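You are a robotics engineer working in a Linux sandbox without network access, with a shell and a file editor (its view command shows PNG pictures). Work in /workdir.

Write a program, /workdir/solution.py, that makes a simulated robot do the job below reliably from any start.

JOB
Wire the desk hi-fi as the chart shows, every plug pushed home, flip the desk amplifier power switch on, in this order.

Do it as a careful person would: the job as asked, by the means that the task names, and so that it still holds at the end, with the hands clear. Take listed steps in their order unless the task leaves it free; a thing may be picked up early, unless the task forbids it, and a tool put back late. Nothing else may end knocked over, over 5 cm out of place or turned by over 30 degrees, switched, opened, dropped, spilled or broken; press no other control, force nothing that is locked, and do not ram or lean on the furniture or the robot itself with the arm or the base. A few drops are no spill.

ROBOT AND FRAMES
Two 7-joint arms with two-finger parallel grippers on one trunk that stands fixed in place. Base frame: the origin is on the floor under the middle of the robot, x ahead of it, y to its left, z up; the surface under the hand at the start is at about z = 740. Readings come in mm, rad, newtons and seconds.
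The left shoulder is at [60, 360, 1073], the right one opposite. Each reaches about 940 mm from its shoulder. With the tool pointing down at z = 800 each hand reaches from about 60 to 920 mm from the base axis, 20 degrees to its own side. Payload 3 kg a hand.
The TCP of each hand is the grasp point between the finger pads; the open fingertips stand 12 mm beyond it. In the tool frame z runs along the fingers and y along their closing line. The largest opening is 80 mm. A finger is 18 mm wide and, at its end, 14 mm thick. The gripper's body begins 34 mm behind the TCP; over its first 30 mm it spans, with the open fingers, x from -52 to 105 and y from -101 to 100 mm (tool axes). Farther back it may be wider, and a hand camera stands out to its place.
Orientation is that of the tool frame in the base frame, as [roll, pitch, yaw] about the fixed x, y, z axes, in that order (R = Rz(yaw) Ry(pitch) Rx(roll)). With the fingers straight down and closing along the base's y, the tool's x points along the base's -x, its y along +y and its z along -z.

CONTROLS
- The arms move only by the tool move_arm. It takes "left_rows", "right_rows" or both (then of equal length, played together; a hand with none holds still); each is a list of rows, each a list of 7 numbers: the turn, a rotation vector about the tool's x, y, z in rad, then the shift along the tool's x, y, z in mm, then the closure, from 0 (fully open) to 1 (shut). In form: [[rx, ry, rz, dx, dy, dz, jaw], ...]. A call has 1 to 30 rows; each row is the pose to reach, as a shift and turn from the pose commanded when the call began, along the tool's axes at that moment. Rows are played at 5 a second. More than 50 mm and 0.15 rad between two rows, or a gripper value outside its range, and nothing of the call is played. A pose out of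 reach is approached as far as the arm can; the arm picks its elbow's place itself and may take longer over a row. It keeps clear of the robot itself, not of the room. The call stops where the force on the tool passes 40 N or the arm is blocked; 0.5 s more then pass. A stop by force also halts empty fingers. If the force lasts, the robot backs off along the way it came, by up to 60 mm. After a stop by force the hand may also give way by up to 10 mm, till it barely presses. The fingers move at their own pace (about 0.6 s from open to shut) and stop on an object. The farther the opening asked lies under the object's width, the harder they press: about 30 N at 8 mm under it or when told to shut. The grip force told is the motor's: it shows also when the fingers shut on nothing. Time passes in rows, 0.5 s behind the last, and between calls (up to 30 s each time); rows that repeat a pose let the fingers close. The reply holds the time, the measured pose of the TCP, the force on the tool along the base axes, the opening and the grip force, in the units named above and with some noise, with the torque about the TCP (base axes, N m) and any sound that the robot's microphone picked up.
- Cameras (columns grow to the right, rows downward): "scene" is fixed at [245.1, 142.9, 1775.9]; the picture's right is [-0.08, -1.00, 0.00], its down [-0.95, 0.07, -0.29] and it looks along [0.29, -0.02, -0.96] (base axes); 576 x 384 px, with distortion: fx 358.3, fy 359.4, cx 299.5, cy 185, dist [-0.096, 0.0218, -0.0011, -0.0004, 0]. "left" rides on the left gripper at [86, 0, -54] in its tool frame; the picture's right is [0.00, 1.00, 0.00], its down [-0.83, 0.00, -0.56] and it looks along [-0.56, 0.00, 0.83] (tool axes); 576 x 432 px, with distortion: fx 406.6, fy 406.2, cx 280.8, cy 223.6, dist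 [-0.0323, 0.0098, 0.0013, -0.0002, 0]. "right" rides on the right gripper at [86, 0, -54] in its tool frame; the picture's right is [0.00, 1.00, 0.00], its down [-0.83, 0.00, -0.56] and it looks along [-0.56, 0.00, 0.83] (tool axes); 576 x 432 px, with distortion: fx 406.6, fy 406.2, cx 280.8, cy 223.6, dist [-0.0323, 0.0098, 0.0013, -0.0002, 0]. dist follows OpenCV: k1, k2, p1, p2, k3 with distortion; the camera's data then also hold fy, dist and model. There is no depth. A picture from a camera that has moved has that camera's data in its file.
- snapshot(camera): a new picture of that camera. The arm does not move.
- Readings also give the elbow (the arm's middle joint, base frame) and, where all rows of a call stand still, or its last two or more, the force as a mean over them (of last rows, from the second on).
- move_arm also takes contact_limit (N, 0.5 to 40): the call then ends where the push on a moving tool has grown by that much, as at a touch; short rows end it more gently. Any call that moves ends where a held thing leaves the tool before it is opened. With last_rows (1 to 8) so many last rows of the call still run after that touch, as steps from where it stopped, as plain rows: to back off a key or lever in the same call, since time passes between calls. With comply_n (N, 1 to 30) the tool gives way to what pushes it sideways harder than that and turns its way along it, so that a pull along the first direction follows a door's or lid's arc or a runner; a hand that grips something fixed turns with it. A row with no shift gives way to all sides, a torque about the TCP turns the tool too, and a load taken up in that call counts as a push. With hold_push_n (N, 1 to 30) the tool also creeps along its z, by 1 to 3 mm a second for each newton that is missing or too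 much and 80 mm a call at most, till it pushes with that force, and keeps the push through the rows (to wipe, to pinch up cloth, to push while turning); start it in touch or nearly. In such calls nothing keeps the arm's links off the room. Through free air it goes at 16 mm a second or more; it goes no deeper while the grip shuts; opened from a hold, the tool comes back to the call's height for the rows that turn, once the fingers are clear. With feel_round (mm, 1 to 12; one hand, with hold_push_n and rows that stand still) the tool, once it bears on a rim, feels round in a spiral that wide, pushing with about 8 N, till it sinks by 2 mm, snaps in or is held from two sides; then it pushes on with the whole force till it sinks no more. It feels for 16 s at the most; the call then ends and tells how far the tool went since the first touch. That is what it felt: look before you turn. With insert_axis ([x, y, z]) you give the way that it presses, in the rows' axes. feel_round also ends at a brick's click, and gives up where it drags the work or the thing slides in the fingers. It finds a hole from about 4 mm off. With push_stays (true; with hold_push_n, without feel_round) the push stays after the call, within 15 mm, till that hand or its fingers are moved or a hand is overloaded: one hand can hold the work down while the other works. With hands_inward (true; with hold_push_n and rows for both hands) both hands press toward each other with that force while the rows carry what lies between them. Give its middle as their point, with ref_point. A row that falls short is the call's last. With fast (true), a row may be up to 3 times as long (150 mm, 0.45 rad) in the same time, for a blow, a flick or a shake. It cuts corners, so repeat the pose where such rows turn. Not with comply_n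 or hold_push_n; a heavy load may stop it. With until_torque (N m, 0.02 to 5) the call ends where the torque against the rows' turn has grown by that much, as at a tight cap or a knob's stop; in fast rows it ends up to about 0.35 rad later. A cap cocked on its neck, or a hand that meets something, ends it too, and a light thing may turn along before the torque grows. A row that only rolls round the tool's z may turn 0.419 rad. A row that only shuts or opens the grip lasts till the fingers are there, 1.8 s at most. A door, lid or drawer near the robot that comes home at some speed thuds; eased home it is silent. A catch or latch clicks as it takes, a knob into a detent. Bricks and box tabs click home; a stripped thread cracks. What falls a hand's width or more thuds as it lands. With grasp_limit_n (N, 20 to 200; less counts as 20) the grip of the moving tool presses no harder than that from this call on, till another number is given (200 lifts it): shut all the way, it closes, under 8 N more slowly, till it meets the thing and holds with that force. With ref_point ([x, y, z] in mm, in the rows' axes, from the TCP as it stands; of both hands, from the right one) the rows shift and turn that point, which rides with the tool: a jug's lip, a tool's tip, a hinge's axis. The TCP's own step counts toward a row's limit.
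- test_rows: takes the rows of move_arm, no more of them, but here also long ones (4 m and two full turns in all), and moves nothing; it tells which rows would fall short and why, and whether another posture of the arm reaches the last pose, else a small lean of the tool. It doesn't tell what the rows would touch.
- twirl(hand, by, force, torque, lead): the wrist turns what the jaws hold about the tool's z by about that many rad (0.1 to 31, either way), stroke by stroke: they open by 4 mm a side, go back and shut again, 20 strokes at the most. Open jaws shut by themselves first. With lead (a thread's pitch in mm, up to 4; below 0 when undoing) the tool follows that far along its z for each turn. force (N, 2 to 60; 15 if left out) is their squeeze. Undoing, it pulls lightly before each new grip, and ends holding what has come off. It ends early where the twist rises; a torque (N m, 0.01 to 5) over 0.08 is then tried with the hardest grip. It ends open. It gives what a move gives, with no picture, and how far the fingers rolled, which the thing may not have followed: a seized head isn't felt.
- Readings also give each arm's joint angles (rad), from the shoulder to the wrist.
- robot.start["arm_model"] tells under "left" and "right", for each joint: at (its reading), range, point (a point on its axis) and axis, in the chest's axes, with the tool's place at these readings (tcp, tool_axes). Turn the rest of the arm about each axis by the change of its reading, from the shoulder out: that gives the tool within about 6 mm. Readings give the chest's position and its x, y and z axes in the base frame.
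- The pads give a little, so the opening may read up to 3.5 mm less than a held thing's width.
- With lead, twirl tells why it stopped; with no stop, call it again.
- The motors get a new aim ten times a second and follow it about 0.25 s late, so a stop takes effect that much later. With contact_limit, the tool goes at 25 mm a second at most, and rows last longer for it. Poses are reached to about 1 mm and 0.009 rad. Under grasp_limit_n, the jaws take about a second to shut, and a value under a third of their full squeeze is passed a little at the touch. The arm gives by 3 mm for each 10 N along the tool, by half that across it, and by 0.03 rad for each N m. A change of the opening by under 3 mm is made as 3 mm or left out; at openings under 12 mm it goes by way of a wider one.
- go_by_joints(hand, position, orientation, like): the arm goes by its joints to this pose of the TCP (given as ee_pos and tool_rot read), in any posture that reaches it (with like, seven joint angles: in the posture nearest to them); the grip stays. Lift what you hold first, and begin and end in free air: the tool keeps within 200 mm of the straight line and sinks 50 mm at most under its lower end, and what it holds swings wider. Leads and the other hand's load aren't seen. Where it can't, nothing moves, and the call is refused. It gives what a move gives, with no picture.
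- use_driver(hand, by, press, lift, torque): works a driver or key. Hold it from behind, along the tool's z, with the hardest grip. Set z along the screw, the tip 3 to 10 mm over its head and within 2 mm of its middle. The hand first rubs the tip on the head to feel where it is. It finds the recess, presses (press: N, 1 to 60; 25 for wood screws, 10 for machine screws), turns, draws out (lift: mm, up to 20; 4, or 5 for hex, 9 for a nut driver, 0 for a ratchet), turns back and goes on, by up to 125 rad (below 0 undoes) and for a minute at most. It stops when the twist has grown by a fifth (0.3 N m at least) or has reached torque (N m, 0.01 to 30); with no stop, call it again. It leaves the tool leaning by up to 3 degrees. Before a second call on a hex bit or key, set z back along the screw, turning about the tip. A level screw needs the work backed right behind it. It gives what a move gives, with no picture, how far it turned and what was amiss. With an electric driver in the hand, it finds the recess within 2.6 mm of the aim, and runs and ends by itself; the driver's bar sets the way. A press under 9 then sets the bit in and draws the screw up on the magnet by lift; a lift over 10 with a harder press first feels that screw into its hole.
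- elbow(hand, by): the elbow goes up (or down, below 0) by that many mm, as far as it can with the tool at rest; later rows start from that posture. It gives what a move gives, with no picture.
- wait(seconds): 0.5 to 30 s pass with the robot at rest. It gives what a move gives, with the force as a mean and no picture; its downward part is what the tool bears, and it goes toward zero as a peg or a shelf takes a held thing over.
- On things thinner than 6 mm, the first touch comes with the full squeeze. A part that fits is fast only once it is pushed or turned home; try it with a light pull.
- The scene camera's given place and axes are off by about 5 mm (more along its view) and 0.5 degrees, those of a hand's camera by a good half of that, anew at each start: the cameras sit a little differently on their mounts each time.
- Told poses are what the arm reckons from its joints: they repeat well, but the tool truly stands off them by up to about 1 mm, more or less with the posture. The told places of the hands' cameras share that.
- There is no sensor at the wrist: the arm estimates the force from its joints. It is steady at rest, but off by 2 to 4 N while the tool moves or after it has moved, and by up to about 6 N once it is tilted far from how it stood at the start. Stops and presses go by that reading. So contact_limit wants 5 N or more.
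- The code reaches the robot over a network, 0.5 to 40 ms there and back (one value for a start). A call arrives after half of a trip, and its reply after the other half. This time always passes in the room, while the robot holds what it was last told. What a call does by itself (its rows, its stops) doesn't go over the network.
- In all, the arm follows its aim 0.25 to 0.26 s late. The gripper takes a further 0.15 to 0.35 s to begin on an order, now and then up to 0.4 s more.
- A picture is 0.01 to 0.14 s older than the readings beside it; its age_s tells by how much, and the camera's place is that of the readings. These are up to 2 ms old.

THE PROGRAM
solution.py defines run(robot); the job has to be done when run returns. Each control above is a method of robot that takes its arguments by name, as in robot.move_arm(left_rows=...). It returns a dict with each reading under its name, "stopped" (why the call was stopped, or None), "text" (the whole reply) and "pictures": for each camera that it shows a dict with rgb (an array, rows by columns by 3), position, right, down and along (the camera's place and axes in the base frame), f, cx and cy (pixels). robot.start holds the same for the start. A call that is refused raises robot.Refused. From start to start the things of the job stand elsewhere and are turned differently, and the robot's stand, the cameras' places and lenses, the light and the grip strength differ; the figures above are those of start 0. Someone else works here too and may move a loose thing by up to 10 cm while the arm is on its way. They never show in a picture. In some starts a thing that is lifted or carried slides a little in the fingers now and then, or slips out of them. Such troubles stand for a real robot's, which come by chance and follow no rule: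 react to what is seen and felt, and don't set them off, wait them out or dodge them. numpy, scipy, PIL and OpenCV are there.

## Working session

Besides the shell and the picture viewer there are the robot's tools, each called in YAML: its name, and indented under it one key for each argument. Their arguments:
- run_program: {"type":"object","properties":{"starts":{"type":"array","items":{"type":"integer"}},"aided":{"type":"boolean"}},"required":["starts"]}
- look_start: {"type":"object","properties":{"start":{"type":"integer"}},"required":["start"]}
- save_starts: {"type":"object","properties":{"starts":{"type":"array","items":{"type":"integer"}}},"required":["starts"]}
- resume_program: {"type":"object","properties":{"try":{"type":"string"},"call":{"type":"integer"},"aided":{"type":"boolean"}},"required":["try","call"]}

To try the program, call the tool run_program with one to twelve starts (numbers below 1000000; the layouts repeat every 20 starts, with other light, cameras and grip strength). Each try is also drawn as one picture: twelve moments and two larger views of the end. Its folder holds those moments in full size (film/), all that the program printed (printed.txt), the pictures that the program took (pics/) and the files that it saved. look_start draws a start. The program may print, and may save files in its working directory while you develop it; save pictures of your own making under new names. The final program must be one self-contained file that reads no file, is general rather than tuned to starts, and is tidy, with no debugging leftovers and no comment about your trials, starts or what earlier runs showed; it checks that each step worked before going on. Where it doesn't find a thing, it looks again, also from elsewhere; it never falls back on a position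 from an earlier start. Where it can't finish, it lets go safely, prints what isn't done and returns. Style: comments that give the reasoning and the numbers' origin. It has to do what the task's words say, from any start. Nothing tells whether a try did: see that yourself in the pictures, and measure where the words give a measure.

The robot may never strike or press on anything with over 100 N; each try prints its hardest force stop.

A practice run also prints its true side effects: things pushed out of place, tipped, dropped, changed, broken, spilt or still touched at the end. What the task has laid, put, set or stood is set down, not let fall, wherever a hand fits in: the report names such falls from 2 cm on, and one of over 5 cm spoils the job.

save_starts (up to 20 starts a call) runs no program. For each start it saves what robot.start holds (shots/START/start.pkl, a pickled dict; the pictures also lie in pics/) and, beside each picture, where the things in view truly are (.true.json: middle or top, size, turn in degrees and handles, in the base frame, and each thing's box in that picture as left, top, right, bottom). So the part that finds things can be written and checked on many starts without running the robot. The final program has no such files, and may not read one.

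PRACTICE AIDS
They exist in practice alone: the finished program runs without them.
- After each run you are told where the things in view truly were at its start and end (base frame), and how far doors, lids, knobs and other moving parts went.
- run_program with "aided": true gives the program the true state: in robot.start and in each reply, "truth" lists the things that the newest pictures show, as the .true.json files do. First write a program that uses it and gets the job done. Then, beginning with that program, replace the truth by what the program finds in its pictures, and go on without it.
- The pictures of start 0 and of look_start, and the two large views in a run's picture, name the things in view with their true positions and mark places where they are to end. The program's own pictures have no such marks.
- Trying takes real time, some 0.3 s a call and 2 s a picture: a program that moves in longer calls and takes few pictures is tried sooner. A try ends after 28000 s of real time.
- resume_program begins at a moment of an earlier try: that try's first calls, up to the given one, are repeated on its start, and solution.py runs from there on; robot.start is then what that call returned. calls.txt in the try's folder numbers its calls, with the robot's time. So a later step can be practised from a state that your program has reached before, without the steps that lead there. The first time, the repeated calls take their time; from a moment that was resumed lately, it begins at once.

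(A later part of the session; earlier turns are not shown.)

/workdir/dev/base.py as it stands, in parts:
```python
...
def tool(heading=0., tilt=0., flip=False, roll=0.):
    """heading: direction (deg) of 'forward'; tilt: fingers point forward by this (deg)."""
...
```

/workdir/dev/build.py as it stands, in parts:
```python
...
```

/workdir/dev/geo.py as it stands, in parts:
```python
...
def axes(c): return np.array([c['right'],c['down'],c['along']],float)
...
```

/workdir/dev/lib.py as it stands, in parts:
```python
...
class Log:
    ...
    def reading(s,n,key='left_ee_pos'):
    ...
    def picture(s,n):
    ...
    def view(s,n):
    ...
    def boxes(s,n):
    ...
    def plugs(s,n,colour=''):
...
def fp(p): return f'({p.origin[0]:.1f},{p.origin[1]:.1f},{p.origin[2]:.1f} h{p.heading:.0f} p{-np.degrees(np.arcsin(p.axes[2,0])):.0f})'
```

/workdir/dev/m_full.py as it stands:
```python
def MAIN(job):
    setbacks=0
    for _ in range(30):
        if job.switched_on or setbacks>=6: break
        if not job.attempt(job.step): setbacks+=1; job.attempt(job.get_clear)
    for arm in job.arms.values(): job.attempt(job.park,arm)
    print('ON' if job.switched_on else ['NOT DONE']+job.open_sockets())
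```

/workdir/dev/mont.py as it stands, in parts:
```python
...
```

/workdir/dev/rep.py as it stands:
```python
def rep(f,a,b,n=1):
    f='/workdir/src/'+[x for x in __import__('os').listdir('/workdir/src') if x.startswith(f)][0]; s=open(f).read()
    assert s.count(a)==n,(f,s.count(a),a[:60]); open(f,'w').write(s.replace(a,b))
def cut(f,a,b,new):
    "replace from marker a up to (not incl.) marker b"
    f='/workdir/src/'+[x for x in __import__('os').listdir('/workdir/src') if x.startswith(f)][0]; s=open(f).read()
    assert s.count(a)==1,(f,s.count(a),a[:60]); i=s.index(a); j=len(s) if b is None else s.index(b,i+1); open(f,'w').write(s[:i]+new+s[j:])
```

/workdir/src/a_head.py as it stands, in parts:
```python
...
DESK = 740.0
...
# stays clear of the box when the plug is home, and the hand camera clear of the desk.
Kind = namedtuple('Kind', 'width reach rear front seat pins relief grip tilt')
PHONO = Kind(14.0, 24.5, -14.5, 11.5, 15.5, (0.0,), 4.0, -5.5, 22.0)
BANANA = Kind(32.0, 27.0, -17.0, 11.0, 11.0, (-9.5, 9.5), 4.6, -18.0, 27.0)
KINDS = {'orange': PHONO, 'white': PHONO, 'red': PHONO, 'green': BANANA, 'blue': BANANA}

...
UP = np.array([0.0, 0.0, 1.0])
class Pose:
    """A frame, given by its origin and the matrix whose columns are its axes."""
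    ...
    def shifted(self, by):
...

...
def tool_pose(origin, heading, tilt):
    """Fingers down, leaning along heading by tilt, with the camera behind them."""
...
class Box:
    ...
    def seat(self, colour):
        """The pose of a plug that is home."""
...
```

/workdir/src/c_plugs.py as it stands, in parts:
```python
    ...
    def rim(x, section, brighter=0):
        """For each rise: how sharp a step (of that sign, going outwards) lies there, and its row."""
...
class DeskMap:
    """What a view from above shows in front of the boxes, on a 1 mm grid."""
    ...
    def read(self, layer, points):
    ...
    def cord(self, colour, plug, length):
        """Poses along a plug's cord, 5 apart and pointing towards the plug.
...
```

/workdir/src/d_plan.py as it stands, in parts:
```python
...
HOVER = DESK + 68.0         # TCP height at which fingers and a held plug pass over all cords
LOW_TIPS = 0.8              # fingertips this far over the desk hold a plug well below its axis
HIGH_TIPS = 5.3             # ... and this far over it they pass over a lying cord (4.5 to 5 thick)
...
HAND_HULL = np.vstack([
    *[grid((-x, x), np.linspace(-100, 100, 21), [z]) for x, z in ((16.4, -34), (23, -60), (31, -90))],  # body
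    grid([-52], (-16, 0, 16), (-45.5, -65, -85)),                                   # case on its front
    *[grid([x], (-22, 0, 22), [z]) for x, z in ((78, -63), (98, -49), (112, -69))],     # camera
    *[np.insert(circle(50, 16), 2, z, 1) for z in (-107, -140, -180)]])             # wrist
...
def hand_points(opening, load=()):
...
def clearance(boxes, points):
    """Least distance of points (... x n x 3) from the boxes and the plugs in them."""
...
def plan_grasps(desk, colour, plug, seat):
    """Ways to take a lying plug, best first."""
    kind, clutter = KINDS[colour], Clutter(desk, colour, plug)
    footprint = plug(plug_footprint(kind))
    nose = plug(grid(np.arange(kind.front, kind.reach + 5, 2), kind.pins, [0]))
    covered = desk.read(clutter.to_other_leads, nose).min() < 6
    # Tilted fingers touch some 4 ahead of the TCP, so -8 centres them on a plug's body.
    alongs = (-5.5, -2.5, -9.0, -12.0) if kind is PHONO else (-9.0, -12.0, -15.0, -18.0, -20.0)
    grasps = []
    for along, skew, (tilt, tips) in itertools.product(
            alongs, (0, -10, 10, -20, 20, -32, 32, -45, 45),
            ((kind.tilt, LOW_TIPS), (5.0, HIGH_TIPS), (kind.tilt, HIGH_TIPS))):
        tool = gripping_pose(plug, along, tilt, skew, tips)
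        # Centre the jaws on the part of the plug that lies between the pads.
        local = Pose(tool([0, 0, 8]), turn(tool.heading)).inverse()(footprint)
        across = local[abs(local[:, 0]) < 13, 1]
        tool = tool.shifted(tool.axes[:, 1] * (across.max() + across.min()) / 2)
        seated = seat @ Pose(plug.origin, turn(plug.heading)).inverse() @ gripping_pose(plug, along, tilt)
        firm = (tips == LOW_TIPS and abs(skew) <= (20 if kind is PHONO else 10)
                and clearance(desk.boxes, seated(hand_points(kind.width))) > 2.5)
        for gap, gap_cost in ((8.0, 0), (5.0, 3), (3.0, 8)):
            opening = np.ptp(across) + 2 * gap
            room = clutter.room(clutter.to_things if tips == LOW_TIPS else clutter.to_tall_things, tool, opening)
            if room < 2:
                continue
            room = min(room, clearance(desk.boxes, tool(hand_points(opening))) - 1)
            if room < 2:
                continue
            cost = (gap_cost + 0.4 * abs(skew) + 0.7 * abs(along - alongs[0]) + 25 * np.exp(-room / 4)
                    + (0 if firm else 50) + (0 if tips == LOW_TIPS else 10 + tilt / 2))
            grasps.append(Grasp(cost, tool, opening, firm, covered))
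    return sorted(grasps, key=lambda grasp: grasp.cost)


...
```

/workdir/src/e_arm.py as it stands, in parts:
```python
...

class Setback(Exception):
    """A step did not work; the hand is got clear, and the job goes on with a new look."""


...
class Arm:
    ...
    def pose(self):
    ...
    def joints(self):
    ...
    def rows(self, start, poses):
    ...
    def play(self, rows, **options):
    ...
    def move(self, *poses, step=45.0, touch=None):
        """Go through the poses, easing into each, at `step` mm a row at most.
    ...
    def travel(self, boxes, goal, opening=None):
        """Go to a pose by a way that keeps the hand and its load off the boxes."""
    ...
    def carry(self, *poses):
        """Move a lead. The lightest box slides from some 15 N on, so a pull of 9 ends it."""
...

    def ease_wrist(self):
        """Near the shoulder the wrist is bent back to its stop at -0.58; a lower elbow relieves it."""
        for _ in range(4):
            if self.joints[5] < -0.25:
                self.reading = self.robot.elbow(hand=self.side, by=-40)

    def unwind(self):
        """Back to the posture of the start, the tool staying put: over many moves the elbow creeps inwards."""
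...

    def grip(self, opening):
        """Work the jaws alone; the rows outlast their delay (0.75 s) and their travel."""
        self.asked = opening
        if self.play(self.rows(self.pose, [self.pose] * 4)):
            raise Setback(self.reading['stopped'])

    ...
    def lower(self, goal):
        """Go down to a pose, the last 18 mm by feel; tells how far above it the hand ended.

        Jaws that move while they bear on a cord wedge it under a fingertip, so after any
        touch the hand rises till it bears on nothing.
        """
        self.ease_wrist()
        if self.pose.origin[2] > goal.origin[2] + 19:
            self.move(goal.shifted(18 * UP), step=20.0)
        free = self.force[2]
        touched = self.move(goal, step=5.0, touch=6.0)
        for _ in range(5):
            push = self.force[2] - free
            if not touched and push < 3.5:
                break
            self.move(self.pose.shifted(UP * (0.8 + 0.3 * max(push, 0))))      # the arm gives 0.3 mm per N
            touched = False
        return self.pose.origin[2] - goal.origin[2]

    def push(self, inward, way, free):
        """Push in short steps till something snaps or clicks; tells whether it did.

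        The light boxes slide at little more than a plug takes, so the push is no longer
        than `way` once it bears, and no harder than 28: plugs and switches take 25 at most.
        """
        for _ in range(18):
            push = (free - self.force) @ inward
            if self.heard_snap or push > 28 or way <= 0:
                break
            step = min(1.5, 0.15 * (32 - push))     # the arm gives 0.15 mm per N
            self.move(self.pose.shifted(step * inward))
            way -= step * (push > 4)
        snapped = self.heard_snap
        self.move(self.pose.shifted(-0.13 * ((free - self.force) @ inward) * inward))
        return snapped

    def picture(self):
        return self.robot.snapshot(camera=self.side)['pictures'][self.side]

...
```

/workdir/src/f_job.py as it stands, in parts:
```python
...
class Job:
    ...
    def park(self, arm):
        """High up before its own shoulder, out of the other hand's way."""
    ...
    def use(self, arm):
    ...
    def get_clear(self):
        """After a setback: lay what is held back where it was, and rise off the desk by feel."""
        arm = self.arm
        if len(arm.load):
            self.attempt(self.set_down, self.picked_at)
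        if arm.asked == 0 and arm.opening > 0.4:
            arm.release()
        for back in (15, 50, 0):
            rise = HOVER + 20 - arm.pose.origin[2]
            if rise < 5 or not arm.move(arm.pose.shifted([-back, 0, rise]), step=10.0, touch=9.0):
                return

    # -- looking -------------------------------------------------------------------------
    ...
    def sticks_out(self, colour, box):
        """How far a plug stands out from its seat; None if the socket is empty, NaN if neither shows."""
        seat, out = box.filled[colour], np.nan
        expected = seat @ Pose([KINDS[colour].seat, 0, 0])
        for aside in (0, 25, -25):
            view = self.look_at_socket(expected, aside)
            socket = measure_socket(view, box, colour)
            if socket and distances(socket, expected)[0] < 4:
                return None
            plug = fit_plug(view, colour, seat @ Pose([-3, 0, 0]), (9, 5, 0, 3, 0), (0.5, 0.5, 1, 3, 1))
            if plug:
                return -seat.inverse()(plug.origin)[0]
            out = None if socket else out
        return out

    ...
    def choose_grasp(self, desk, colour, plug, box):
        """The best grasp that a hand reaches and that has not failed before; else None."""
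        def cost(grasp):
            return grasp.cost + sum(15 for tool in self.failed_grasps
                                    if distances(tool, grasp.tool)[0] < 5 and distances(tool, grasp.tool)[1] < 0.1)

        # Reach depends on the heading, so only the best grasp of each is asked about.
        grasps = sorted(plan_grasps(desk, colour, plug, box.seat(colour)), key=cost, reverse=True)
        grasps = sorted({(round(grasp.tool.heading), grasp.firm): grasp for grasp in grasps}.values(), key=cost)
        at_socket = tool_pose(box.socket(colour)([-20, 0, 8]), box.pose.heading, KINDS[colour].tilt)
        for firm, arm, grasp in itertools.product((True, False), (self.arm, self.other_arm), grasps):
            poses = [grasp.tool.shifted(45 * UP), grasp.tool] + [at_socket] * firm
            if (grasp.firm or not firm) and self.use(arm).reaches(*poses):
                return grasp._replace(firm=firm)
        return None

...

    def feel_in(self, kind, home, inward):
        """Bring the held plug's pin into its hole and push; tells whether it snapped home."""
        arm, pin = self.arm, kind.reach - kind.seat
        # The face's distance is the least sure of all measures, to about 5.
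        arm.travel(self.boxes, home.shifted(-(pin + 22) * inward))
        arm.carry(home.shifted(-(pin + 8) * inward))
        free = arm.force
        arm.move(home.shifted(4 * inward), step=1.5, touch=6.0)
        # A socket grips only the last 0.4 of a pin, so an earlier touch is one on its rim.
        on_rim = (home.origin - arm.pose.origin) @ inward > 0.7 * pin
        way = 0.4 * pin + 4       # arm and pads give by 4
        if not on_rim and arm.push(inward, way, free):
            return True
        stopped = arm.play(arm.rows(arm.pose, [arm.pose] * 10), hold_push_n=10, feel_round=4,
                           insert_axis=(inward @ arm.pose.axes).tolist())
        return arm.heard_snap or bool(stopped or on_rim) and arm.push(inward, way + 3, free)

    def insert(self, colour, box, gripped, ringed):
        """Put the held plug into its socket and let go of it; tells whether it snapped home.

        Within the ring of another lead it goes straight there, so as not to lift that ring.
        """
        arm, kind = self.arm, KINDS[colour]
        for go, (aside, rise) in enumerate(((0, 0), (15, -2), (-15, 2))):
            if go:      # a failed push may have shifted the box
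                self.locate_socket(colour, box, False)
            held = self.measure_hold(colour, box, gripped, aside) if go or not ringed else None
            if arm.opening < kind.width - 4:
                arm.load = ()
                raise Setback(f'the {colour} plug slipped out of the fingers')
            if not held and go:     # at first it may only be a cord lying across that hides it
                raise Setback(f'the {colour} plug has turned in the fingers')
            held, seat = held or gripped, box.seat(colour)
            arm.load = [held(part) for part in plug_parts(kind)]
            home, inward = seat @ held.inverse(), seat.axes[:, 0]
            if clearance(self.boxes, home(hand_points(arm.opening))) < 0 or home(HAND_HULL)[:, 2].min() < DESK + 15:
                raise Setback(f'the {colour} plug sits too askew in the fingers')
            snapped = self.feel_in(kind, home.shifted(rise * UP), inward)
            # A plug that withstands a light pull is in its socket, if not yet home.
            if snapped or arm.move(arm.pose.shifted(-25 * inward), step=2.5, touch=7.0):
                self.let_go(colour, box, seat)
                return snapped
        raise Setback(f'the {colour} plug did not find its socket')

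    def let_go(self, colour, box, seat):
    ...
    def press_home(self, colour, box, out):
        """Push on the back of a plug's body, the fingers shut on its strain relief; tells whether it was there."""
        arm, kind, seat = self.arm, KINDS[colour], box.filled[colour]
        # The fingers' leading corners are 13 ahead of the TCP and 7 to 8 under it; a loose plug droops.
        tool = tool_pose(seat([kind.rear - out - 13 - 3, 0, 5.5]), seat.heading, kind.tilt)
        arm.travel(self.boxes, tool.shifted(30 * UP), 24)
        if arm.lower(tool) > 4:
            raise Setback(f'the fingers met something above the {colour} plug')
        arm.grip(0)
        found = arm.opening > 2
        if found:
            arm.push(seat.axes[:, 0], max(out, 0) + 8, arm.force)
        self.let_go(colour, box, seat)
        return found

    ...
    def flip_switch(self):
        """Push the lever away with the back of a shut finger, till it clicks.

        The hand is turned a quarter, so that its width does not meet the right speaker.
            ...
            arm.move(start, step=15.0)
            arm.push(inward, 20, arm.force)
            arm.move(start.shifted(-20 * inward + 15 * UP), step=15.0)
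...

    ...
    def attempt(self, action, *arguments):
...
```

```bash
cd /workdir && cat > dev/m_flip.py <<'E'
def MAIN(job):
    for side,cases in (('left',[(430,360,0),(450,420,-20),(450,300,25),(440,540,-5)]),('right',[(430,-360,0),(440,-210,-10),(470,-380,-37),(420,-95,10)])):
        arm=job.use(job.arms[side])
        for x,y,h in cases:
            def show(t): print(' ',t,arm.joints.round(1),np.round(arm.reading[side+'_elbow'])[1],round(arm.reading['time']))
            print(side,x,y,h)
            try:
                arm.move(tool_pose([x,y,DESK+280],h,40)); show('up')
                q=arm.joints; like=q+[0,0,0,0,2.5-q[4],-2*q[5],q[4]-2.5]; like[5]=max(abs(q[5]),.3)
                arm.reading=job.robot.go_by_joints(hand=side,position=arm.pose.origin.tolist(),orientation=list(arm.reading[side+'_tool_rot']),like=like.tolist()); show('flip')
                arm.move(tool_pose([x,y,HOVER],h,27)); show('hover')
                arm.move(tool_pose([x,y,DESK+33],h,27)); show('low')
                arm.move(tool_pose([480,y,HOVER+12],0,-12)); show('meas')
                arm.move(tool_pose([550,y,DESK+46],0,27)); show('sock')
            except (Setback,job.robot.Refused) as e: print('  !!',str(e)[:200]); show('at')
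            job.park(arm)
E
python3 dev/build.py dev/m_flip.py
```

```text
1573 lines
```

run_program:
  starts: [13]

```text
start 13: the program ran to its end; ended at 42 s after 15 calls; force stops 0; side effects: none; picture: runs/013_start13/film.png
truly, at the start (base frame, mm): orange digital lead middle [562.0, 190.0, 743.0]; orange phono plug middle [635.0, 252.0, 747.0], turned -81.0 degrees; orange phono plug middle [650.0, 153.0, 747.0], turned -81.0 degrees; white signal lead middle [655.0, 56.0, 743.0]; white phono plug middle [744.0, 86.0, 747.0], turned -100.0 degrees; white phono plug middle [729.0, -3.0, 747.0], turned -99.0 degrees; red signal lead middle [599.0, -13.0, 745.0]; red phono plug middle [682.0, 32.0, 747.0], turned -90.0 degrees; red phono plug middle [681.0, -58.0, 747.0], turned -91.0 degrees; blue speaker lead middle [527.0, 101.0, 736.0]; blue banana plug middle [623.0, 404.0, 747.0], turned -80.0 degrees; blue banana plug middle [720.0, -153.0, 747.0], turned -80.0 degrees; green speaker lead middle [631.0, -261.0, 743.0]; green banana plug middle [738.0, -218.0, 747.0], turned -99.0 degrees; green banana plug middle [718.0, -337.0, 747.0], turned -99.0 degrees; desk amplifier power switch middle [823.0, -183.0, 820.0], turned to -0.0 degrees (shut 0.0, open 36.0)
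truly, at the end (base frame, mm): orange digital lead middle [562.0, 190.0, 743.0]; orange phono plug middle [635.0, 252.0, 747.0], turned -81.0 degrees; orange phono plug middle [650.0, 153.0, 747.0], turned -81.0 degrees; white signal lead middle [655.0, 56.0, 743.0]; white phono plug middle [744.0, 86.0, 747.0], turned -100.0 degrees; white phono plug middle [729.0, -3.0, 747.0], turned -99.0 degrees; red signal lead middle [599.0, -13.0, 745.0]; red phono plug middle [682.0, 32.0, 747.0], turned -90.0 degrees; red phono plug middle [681.0, -58.0, 747.0], turned -91.0 degrees; blue speaker lead middle [527.0, 101.0, 736.0]; blue banana plug middle [623.0, 404.0, 747.0], turned -80.0 degrees; blue banana plug middle [720.0, -153.0, 747.0], turned -80.0 degrees; green speaker lead middle [631.0, -261.0, 743.0]; green banana plug middle [738.0, -218.0, 747.0], turned -99.0 degrees; green banana plug middle [718.0, -337.0, 747.0], turned -99.0 degrees; desk amplifier power switch middle [823.0, -183.0, 820.0], turned to -0.0 degrees (shut 0.0, open 36.0)
truly, parts that move: desk amplifier power switch turns from 0 (shut) to 36 (open) degrees: -0 at the start, -0 to -0 on the way, -0 at the end
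left 430 360 0
  up [ 0.4 -0.8 -0.7  3.  -1.4  0.3  1. ] 479.0 6
  flip [ 0.3 -0.4 -0.   2.7  2.5 -0.3 -2.3] 379.0 12
  hover [-2.  -0.3  2.2  2.7  2.6  0.2 -2.2] 247.0 16
  low [-2.1 -0.5  2.3  2.6  2.6  0.3 -2.2] 214.0 17
  meas [-2.1 -0.5  2.1  2.5  0.6  0.7 -0.4] 235.0 20
  sock [-2.2 -0.6  2.4  2.3  2.2  0.3 -1.8] 207.0 22
left 450 420 -20
  up [ 0.3 -0.7 -0.6  3.   0.2  0.1 -0.8] 451.0 32
  flip [ 1.  -0.7 -1.   2.6  2.4 -0.4 -2.9] 538.0 36
  hover [ 2.3 -0.3 -2.4  2.5  2.4  0.  -3. ] 444.0 38
  low [ 2.5 -0.4 -2.7  2.5  2.5  0.1 -3.1] 448.0 39
  !! the left hand fell short of its aim
  at [ 2.7 -0.6 -2.8  2.1  2.9 -0.6 -3.1] 429.0 41
Traceback (most recent call last):
  File "solution.py", line 1658, in run
    MAIN(job)
    ~~~~^^^^^
  File "solution.py", line 1592, in MAIN
    job.park(arm)
    ~~~~~~~~^^^^^
  File "solution.py", line 1114, in park
    arm.travel(self.boxes, rest, 80)
    ~~~~~~~~~~^^^^^^^^^^^^^^^^^^^^^^
  File "solution.py", line 1010, in travel
    self.move(*way, step=45.0 if min(self.pose.origin[2], goal.origin[2]) > DESK + 220 else 25.0)
    ~~~~~~~~~^^^^^^^^^^^^^^^^^^^^^^^^^^^^^^^^^^^^^^^^^^^^^^^^^^^^^^^^^^^^^^^^^^^^^^^^^^^^^^^^^^^^
  File "solution.py", line 999, in move
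    raise Setback(f'the {self.side} hand fell short of its aim')
<run_path>.Setback: the left hand fell short of its aim

calls 15 robot time 42.3 real 26
```

```bash
cd /workdir && cat > /tmp/ik.py <<'E'
exec(open('/workdir/dev/lib.py').read())
L=Log('012_start4'); M=L.calls[0]['arm_model']['left']
at=np.array(M['at']); P=np.array(M['point']); A=np.array(M['axis']); T0=Pose(M['tcp'],np.array(M['tool_axes']).T)
def fk(q):
    G=Pose([0,0,0]); el=None
    for i in range(7):
        R=Rotation.from_rotvec(A[i]/np.linalg.norm(A[i])*(q[i]-at[i])).as_matrix()
        if i==3: el=G(P[3])
        G=G@Pose(P[i]-R@P[i],R)
    return (G@T0).shifted([0,0,1073.1]),el
e=L.calls[226]; print(fk(e['left_joint angles'])[0].origin,e['left_ee_pos'])
def ik(t,q3):
    def f(x):
        q=np.r_[x[:2],q3,x[2:]]; p,_=fk(q); return np.r_[(p.origin-t.origin)/100,Rotation.from_matrix(p.axes.T@t.axes).as_rotvec()]
    r=least_squares(f,[0,.5,2.7,0,-.4,0]); return np.r_[r.x[:2],q3,r.x[2:]],r.cost
for dh in (0,20,45,70):
  for t in (12,17,22,27):
    print(dh,t,[(r,)+tuple(ik(tool_pose([60+r,360,755],dh,t),0)[0][[3,5]].round(2).tolist()) for r in (340,380,420,460,500)])
E
python3 /tmp/ik.py
```

```text
[459.75449384 353.85719396 809.15617276] [459.2, 353.4, 808.7]
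0 12 [(340, 2.92, -0.39), (380, 2.82, -0.3), (420, 2.7, -0.21), (460, 2.59, -0.13), (500, 2.46, -0.05)]
0 17 [(340, 2.94, -0.56), (380, 2.84, -0.46), (420, 2.73, -0.36), (460, 2.62, -0.28), (500, 2.5, -0.19)]
0 22 [(340, 2.95, -0.72), (380, 2.85, -0.61), (420, 2.75, -0.52), (460, 2.64, -0.42), (500, 2.52, -0.34)]
0 27 [(340, 2.95, -0.89), (380, 2.86, -0.77), (420, 2.76, -0.67), (460, 2.65, -0.57), (500, 2.54, -0.48)]
20 12 [(340, 2.91, -0.37), (380, 2.8, -0.28), (420, 2.66, -0.19), (460, 2.51, -0.12), (500, 2.37, 0.06)]
20 17 [(340, 2.93, -0.52), (380, 2.82, -0.42), (420, 2.7, -0.34), (460, 2.56, -0.25), (500, 2.36, -0.17)]
20 22 [(340, 2.94, -0.68), (380, 2.83, -0.57), (420, 2.72, -0.48), (460, 2.6, -0.39), (500, 2.46, -0.31)]
20 27 [(340, 2.93, -0.83), (380, 2.84, -0.72), (420, 2.73, -0.62), (460, 2.62, -0.53), (500, 2.49, -0.45)]
45 12 [(340, 2.85, -0.28), (380, 2.58, -0.19), (420, 2.51, -0.19), (460, 2.45, -0.18), (500, 2.35, 0.17)]
45 17 [(340, 2.85, -0.4), (380, 2.7, -0.32), (420, 2.4, -0.27), (460, 2.11, -0.33), (500, 1.91, -0.41)]
45 22 [(340, 2.85, -0.51), (380, 2.72, -0.43), (420, 2.54, -0.37), (460, 2.3, -0.35), (500, 2.03, -0.38)]
45 27 [(340, 2.85, -0.62), (380, 2.72, -0.55), (420, 2.57, -0.49), (460, 2.39, -0.44), (500, 2.17, -0.42)]
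70 12 [(340, 2.44, -0.27), (380, 2.26, -0.35), (420, 2.09, -0.42), (460, 1.92, -0.5), (500, 2.33, 0.29)]
70 17 [(340, 2.54, -0.31), (380, 2.32, -0.37), (420, 2.14, -0.43), (460, 1.96, -0.5), (500, 1.77, -0.58)]
70 22 [(340, 2.57, -0.39), (380, 2.37, -0.42), (420, 2.18, -0.47), (460, 2.0, -0.53), (500, 1.8, -0.6)]
70 27 [(340, 2.57, -0.47), (380, 2.39, -0.49), (420, 2.21, -0.53), (460, 2.03, -0.57), (500, 1.83, -0.63)]
```

```bash
cd /workdir && cat > /tmp/e.py <<'E'
exec(open('/workdir/dev/rep.py').read())
cut('e',"    def ease_wrist(self):","    def grip(self, opening):",'''    def unwind(self, goal):
        """Go by joints to a pose high up, in the posture of the start: over many moves the joints wind up."""
        like = np.array(self.robot.start[self.side + '_joint angles'])
        if abs(self.joints - like)[[0, 2, 4]].max() > 0.9 and self.pose.origin[2] > DESK + 260:
            self.reading = self.robot.go_by_joints(
                hand=self.side, position=goal.origin.tolist(), like=like.tolist(),
                orientation=Rotation.from_matrix(goal.axes).as_euler('xyz').tolist())

    def reaches(self, *poses):
        """test_rows also counts on a wrist turned over, which the arm does not find on its way.

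        Without that, the arm model lets the fingers lean outwards by 27 on the desk at 460
        from the shoulder, and by 0.08 less for each mm nearer, 0.09 more for each mm higher.
        """
        for pose in poses:
            outwards = pose.origin[:2] - (60, 360 * self.sign)
            reach = np.linalg.norm(outwards)
            lean = np.degrees(np.arcsin(pose.axes[:2, 2] @ outwards / reach))
            if lean > 27 + 0.08 * (reach - 460) + 0.09 * (pose.origin[2] - DESK - 15):
                return False
        text = self.robot.test_rows(**{self.side + '_rows': self.rows(self.pose, poses)})['text']
        return text.startswith('every row is in reach')

''')
rep('e',"        self.ease_wrist()\n","")
cut('e',"    def push(self, inward, way, free):","    def picture(self):",'''    def push(self, inward, way, free):
        """Push in short steps till something snaps or clicks; tells whether it did.

        The light boxes slide at little more than a plug takes, so the hand goes no further
        than `way`, and pushes no harder than 28 over `free`: plugs and switches take 25 at most.
        """
        start = self.pose.origin
        for _ in range(25):
            push, left = (free - self.force) @ inward, way - (self.pose.origin - start) @ inward
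            if self.heard_snap or push > 28 or left < 0.5:
                break
            self.move(self.pose.shifted(min(2.0, left + 0.5, GIVE * (31 - push)) * inward))
        snapped = self.heard_snap
        self.move(self.pose.shifted(-0.8 * GIVE * ((free - self.force) @ inward) * inward))
        return snapped

''')
rep('e',"class Setback(Exception):","GIVE = 0.4      # mm that the arm yields to each N of a level push\n\n\nclass Setback(Exception):")
rep('f',"""            arm.travel(self.boxes, rest, 80)
            self.attempt(arm.unwind)
""","""            self.attempt(arm.travel, self.boxes, rest, 80)
            self.attempt(arm.unwind, rest)
""")
rep('f',"""            if rise < 5 or not arm.move(arm.pose.shifted([-back, 0, rise]), step=10.0, touch=9.0):
                return
""","""            if rise < 5 or not arm.move(arm.pose.shifted([-back, 0, rise]), step=10.0, touch=9.0):
                return self.park(arm)
""")
rep('f',"seat @ Pose([-3, 0, 0]), (9, 5, 0, 3, 0), (0.5, 0.5, 1, 3, 1))\n","seat @ Pose([-3, 0, -0.7]), (9, 5, 0, 3, 0), (0.5, 0.5, 1, 3, 1))\n")
cut('f',"    def feel_in(self, kind, home, inward):","    def insert(self",'''    def feel_in(self, kind, home, inward, beyond):
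        """Bring the held plug's pin into its hole and push, to `beyond` past home at most.

        Tells whether it went in, and whether it snapped home. If it did not go in, the hand backs off.
        """
        def gap():
            return (home.origin - arm.pose.origin) @ inward

        arm = self.arm
        arm.travel(self.boxes, home.shifted(-(kind.pin + 22) * inward))
        arm.carry(home.shifted(-(kind.pin + 8) * inward))
        free = arm.force
        arm.move(home.shifted(beyond * inward), step=1.5, touch=6.0)
        # A socket grips the last 0.7 of a pin, so a touch at its full length is one on the rim.
        on_rim = gap() > 0.95 * kind.pin
        snapped = not on_rim and arm.push(inward, gap() + beyond, free)
        if not snapped and gap() > 0.6 * kind.pin:
            sank = arm.play(arm.rows(arm.pose, [arm.pose] * 10), hold_push_n=10, feel_round=4,
                            insert_axis=(inward @ arm.pose.axes).tolist())
            snapped = arm.push(inward, min(gap() + beyond, np.inf if sank else 7), free)
        if snapped or beyond < 0 and gap() + beyond < 2:
            return True, snapped
        # A plug that withstands a light pull is in its socket, if not yet home.
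        return arm.move(arm.pose.shifted(-25 * inward), step=2.5, touch=7.0), False

''')
cut('f',"            if clearance(self.boxes, home(hand_points(arm.opening))) < 0","                self.let_go(colour, box, seat)\n                return snapped",'''            room = clearance(self.boxes, home(hand_points(arm.opening)))
            if room < -kind.spare or home(HAND_HULL)[:, 2].min() < DESK + 15:
                raise Setback(f'the {colour} plug sits too askew in the fingers')
            # The face's distance is the least sure of all measures, to about 5. If the hand would
            # meet the box first, it stops short, and the plug is pressed home afterwards.
            entered, snapped = self.feel_in(kind, home.shifted(rise * UP), inward, 5 if room > 0.5 else room - 1.5)
            if entered:
''')
rep('f',"arm.push(seat.axes[:, 0], max(out, 0) + 8, arm.force)","arm.push(seat.axes[:, 0], max(out, 0) + 7, arm.force)")
rep('f',"arm.push(inward, 20, arm.force)","arm.push(inward, 25, arm.force)")
rep('f',"""        # Reach depends on the heading, so only the best grasp of each is asked about.
""","""        # Reach depends on the hand's turn, so only the best grasp of each is asked about.
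""")
rep('f',"{(round(grasp.tool.heading), grasp.firm): grasp for grasp in grasps}","{(*grasp.tool.axes[:, 2].round(3), grasp.firm): grasp for grasp in grasps}")
rep('a',"""Kind = namedtuple('Kind', 'width reach rear front seat pins relief grip tilt')
PHONO = Kind(14.0, 24.5, -14.5, 11.5, 15.5, (0.0,), 4.0, -5.5, 22.0)
BANANA = Kind(32.0, 27.0, -17.0, 11.0, 11.0, (-9.5, 9.5), 4.6, -18.0, 27.0)
""","""# pin is the length that goes into the socket; the plug stays there if let go spare short of home.
Kind = namedtuple('Kind', 'width reach rear front seat pins relief grip tilt pin spare')
PHONO = Kind(14.0, 24.5, -14.5, 11.5, 15.5, (0.0,), 4.0, -5.5, 22.0, 9.0, 0.0)
BANANA = Kind(32.0, 27.0, -17.0, 11.0, 11.0, (-9.5, 9.5), 4.6, -18.0, 27.0, 16.0, 7.0)
""")
rep('d',"""    for along, skew, (tilt, tips) in itertools.product(
            alongs, (0, -10, 10, -20, 20, -32, 32, -45, 45),
            ((kind.tilt, LOW_TIPS), (5.0, HIGH_TIPS), (kind.tilt, HIGH_TIPS))):
""","""    # Near the shoulder the wrist allows less tilt; upright, the fingertips can stand over a cord.
    stances = [(kind.tilt - less, LOW_TIPS) for less in (0, 3, 6, 9)] + [(5.0, HIGH_TIPS), (kind.tilt, HIGH_TIPS)]
    for along, skew, (tilt, tips) in itertools.product(alongs, (0, -10, 10, -20, 20, -32, 32, -45, 45), stances):
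""")
rep('d',"""        firm = (tips == LOW_TIPS and abs(skew) <= (20 if kind is PHONO else 10)
                and clearance(desk.boxes, seated(hand_points(kind.width))) > 2.5)
""","""        short = max(0, 2.5 - clearance(desk.boxes, seated(hand_points(kind.width))))
        firm = tips == LOW_TIPS and abs(skew) <= (20 if kind is PHONO else 10) and short <= kind.spare
""")
rep('d',"""                    + (0 if firm else 50) + (0 if tips == LOW_TIPS else 10 + tilt / 2))
""","""                    + (10 * (short > 0) + 2 * short if firm else 50)
                    + (kind.tilt - tilt if tips == LOW_TIPS else 10 + tilt / 2))
""")
E
python3 /tmp/e.py && python3 dev/build.py dev/m_full.py && cat > /tmp/q.py <<'E'
exec(open('/workdir/dev/lib.py').read())
import time
L=Log('012_start4'); v=L.view(220); B=L.boxes(220)
t=time.time(); d=DeskMap(v,B,np.array([477,353,747.])); p=d.plugs('blue')[0]; print(time.time()-t)
t=time.time(); G=plan_grasps(d,'blue',p,B['left speaker'].seat('blue')); print(time.time()-t,len(G))
for g in [g for g in G if g.firm][:40:2]: print(round(g.cost),fp(g.tool),round(np.degrees(np.arcsin(-g.tool.axes[2,0]))),g.opening)
E
python3 /tmp/q.py
```

```text
1591 lines
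0.1329517364501953
0.40051865577697754 810
8 (459.3,352.6,755.7 h2 p27) 27 48.00000000000006
11 (459.3,352.6,755.7 h2 p27) 27 42.00000000000006
12 (459.6,350.9,755.7 h12 p27) 27 50.63951529439538
14 (457.5,354.4,755.7 h-8 p27) 27 50.29221893906151
15 (459.5,354.3,755.7 h-8 p27) 27 44.63951529439544
16 (459.3,352.6,755.7 h2 p27) 27 38.00000000000006
17 (457.7,350.6,755.7 h12 p27) 27 44.29221893906151
19 (462.3,352.7,755.7 h2 p27) 27 48.00000000000006
20 (459.5,354.3,755.7 h-8 p27) 27 40.63951529439544
22 (457.7,350.6,755.7 h12 p27) 27 40.29221893906151
23 (465.3,352.8,755.7 h2 p27) 27 48.00000000000006
23 (462.6,351.2,755.7 h12 p27) 27 51.16045982739618
26 (465.3,352.8,755.7 h2 p27) 27 42.00000000000006
26 (462.5,354.1,755.7 h-8 p27) 27 45.16045982739621
27 (465.4,354.0,755.7 h-8 p27) 27 51.68140436039698
27 (462.3,352.7,755.7 h2 p27) 27 38.00000000000006
28 (457.7,350.6,755.6 h12 p24) 24 50.29221893906151
29 (459.3,352.6,755.6 h2 p24) 24 42.00000000000006
30 (465.4,354.0,755.7 h-8 p27) 27 45.68140436039698
30 (459.6,350.9,755.6 h12 p24) 24 50.63951529439538
```

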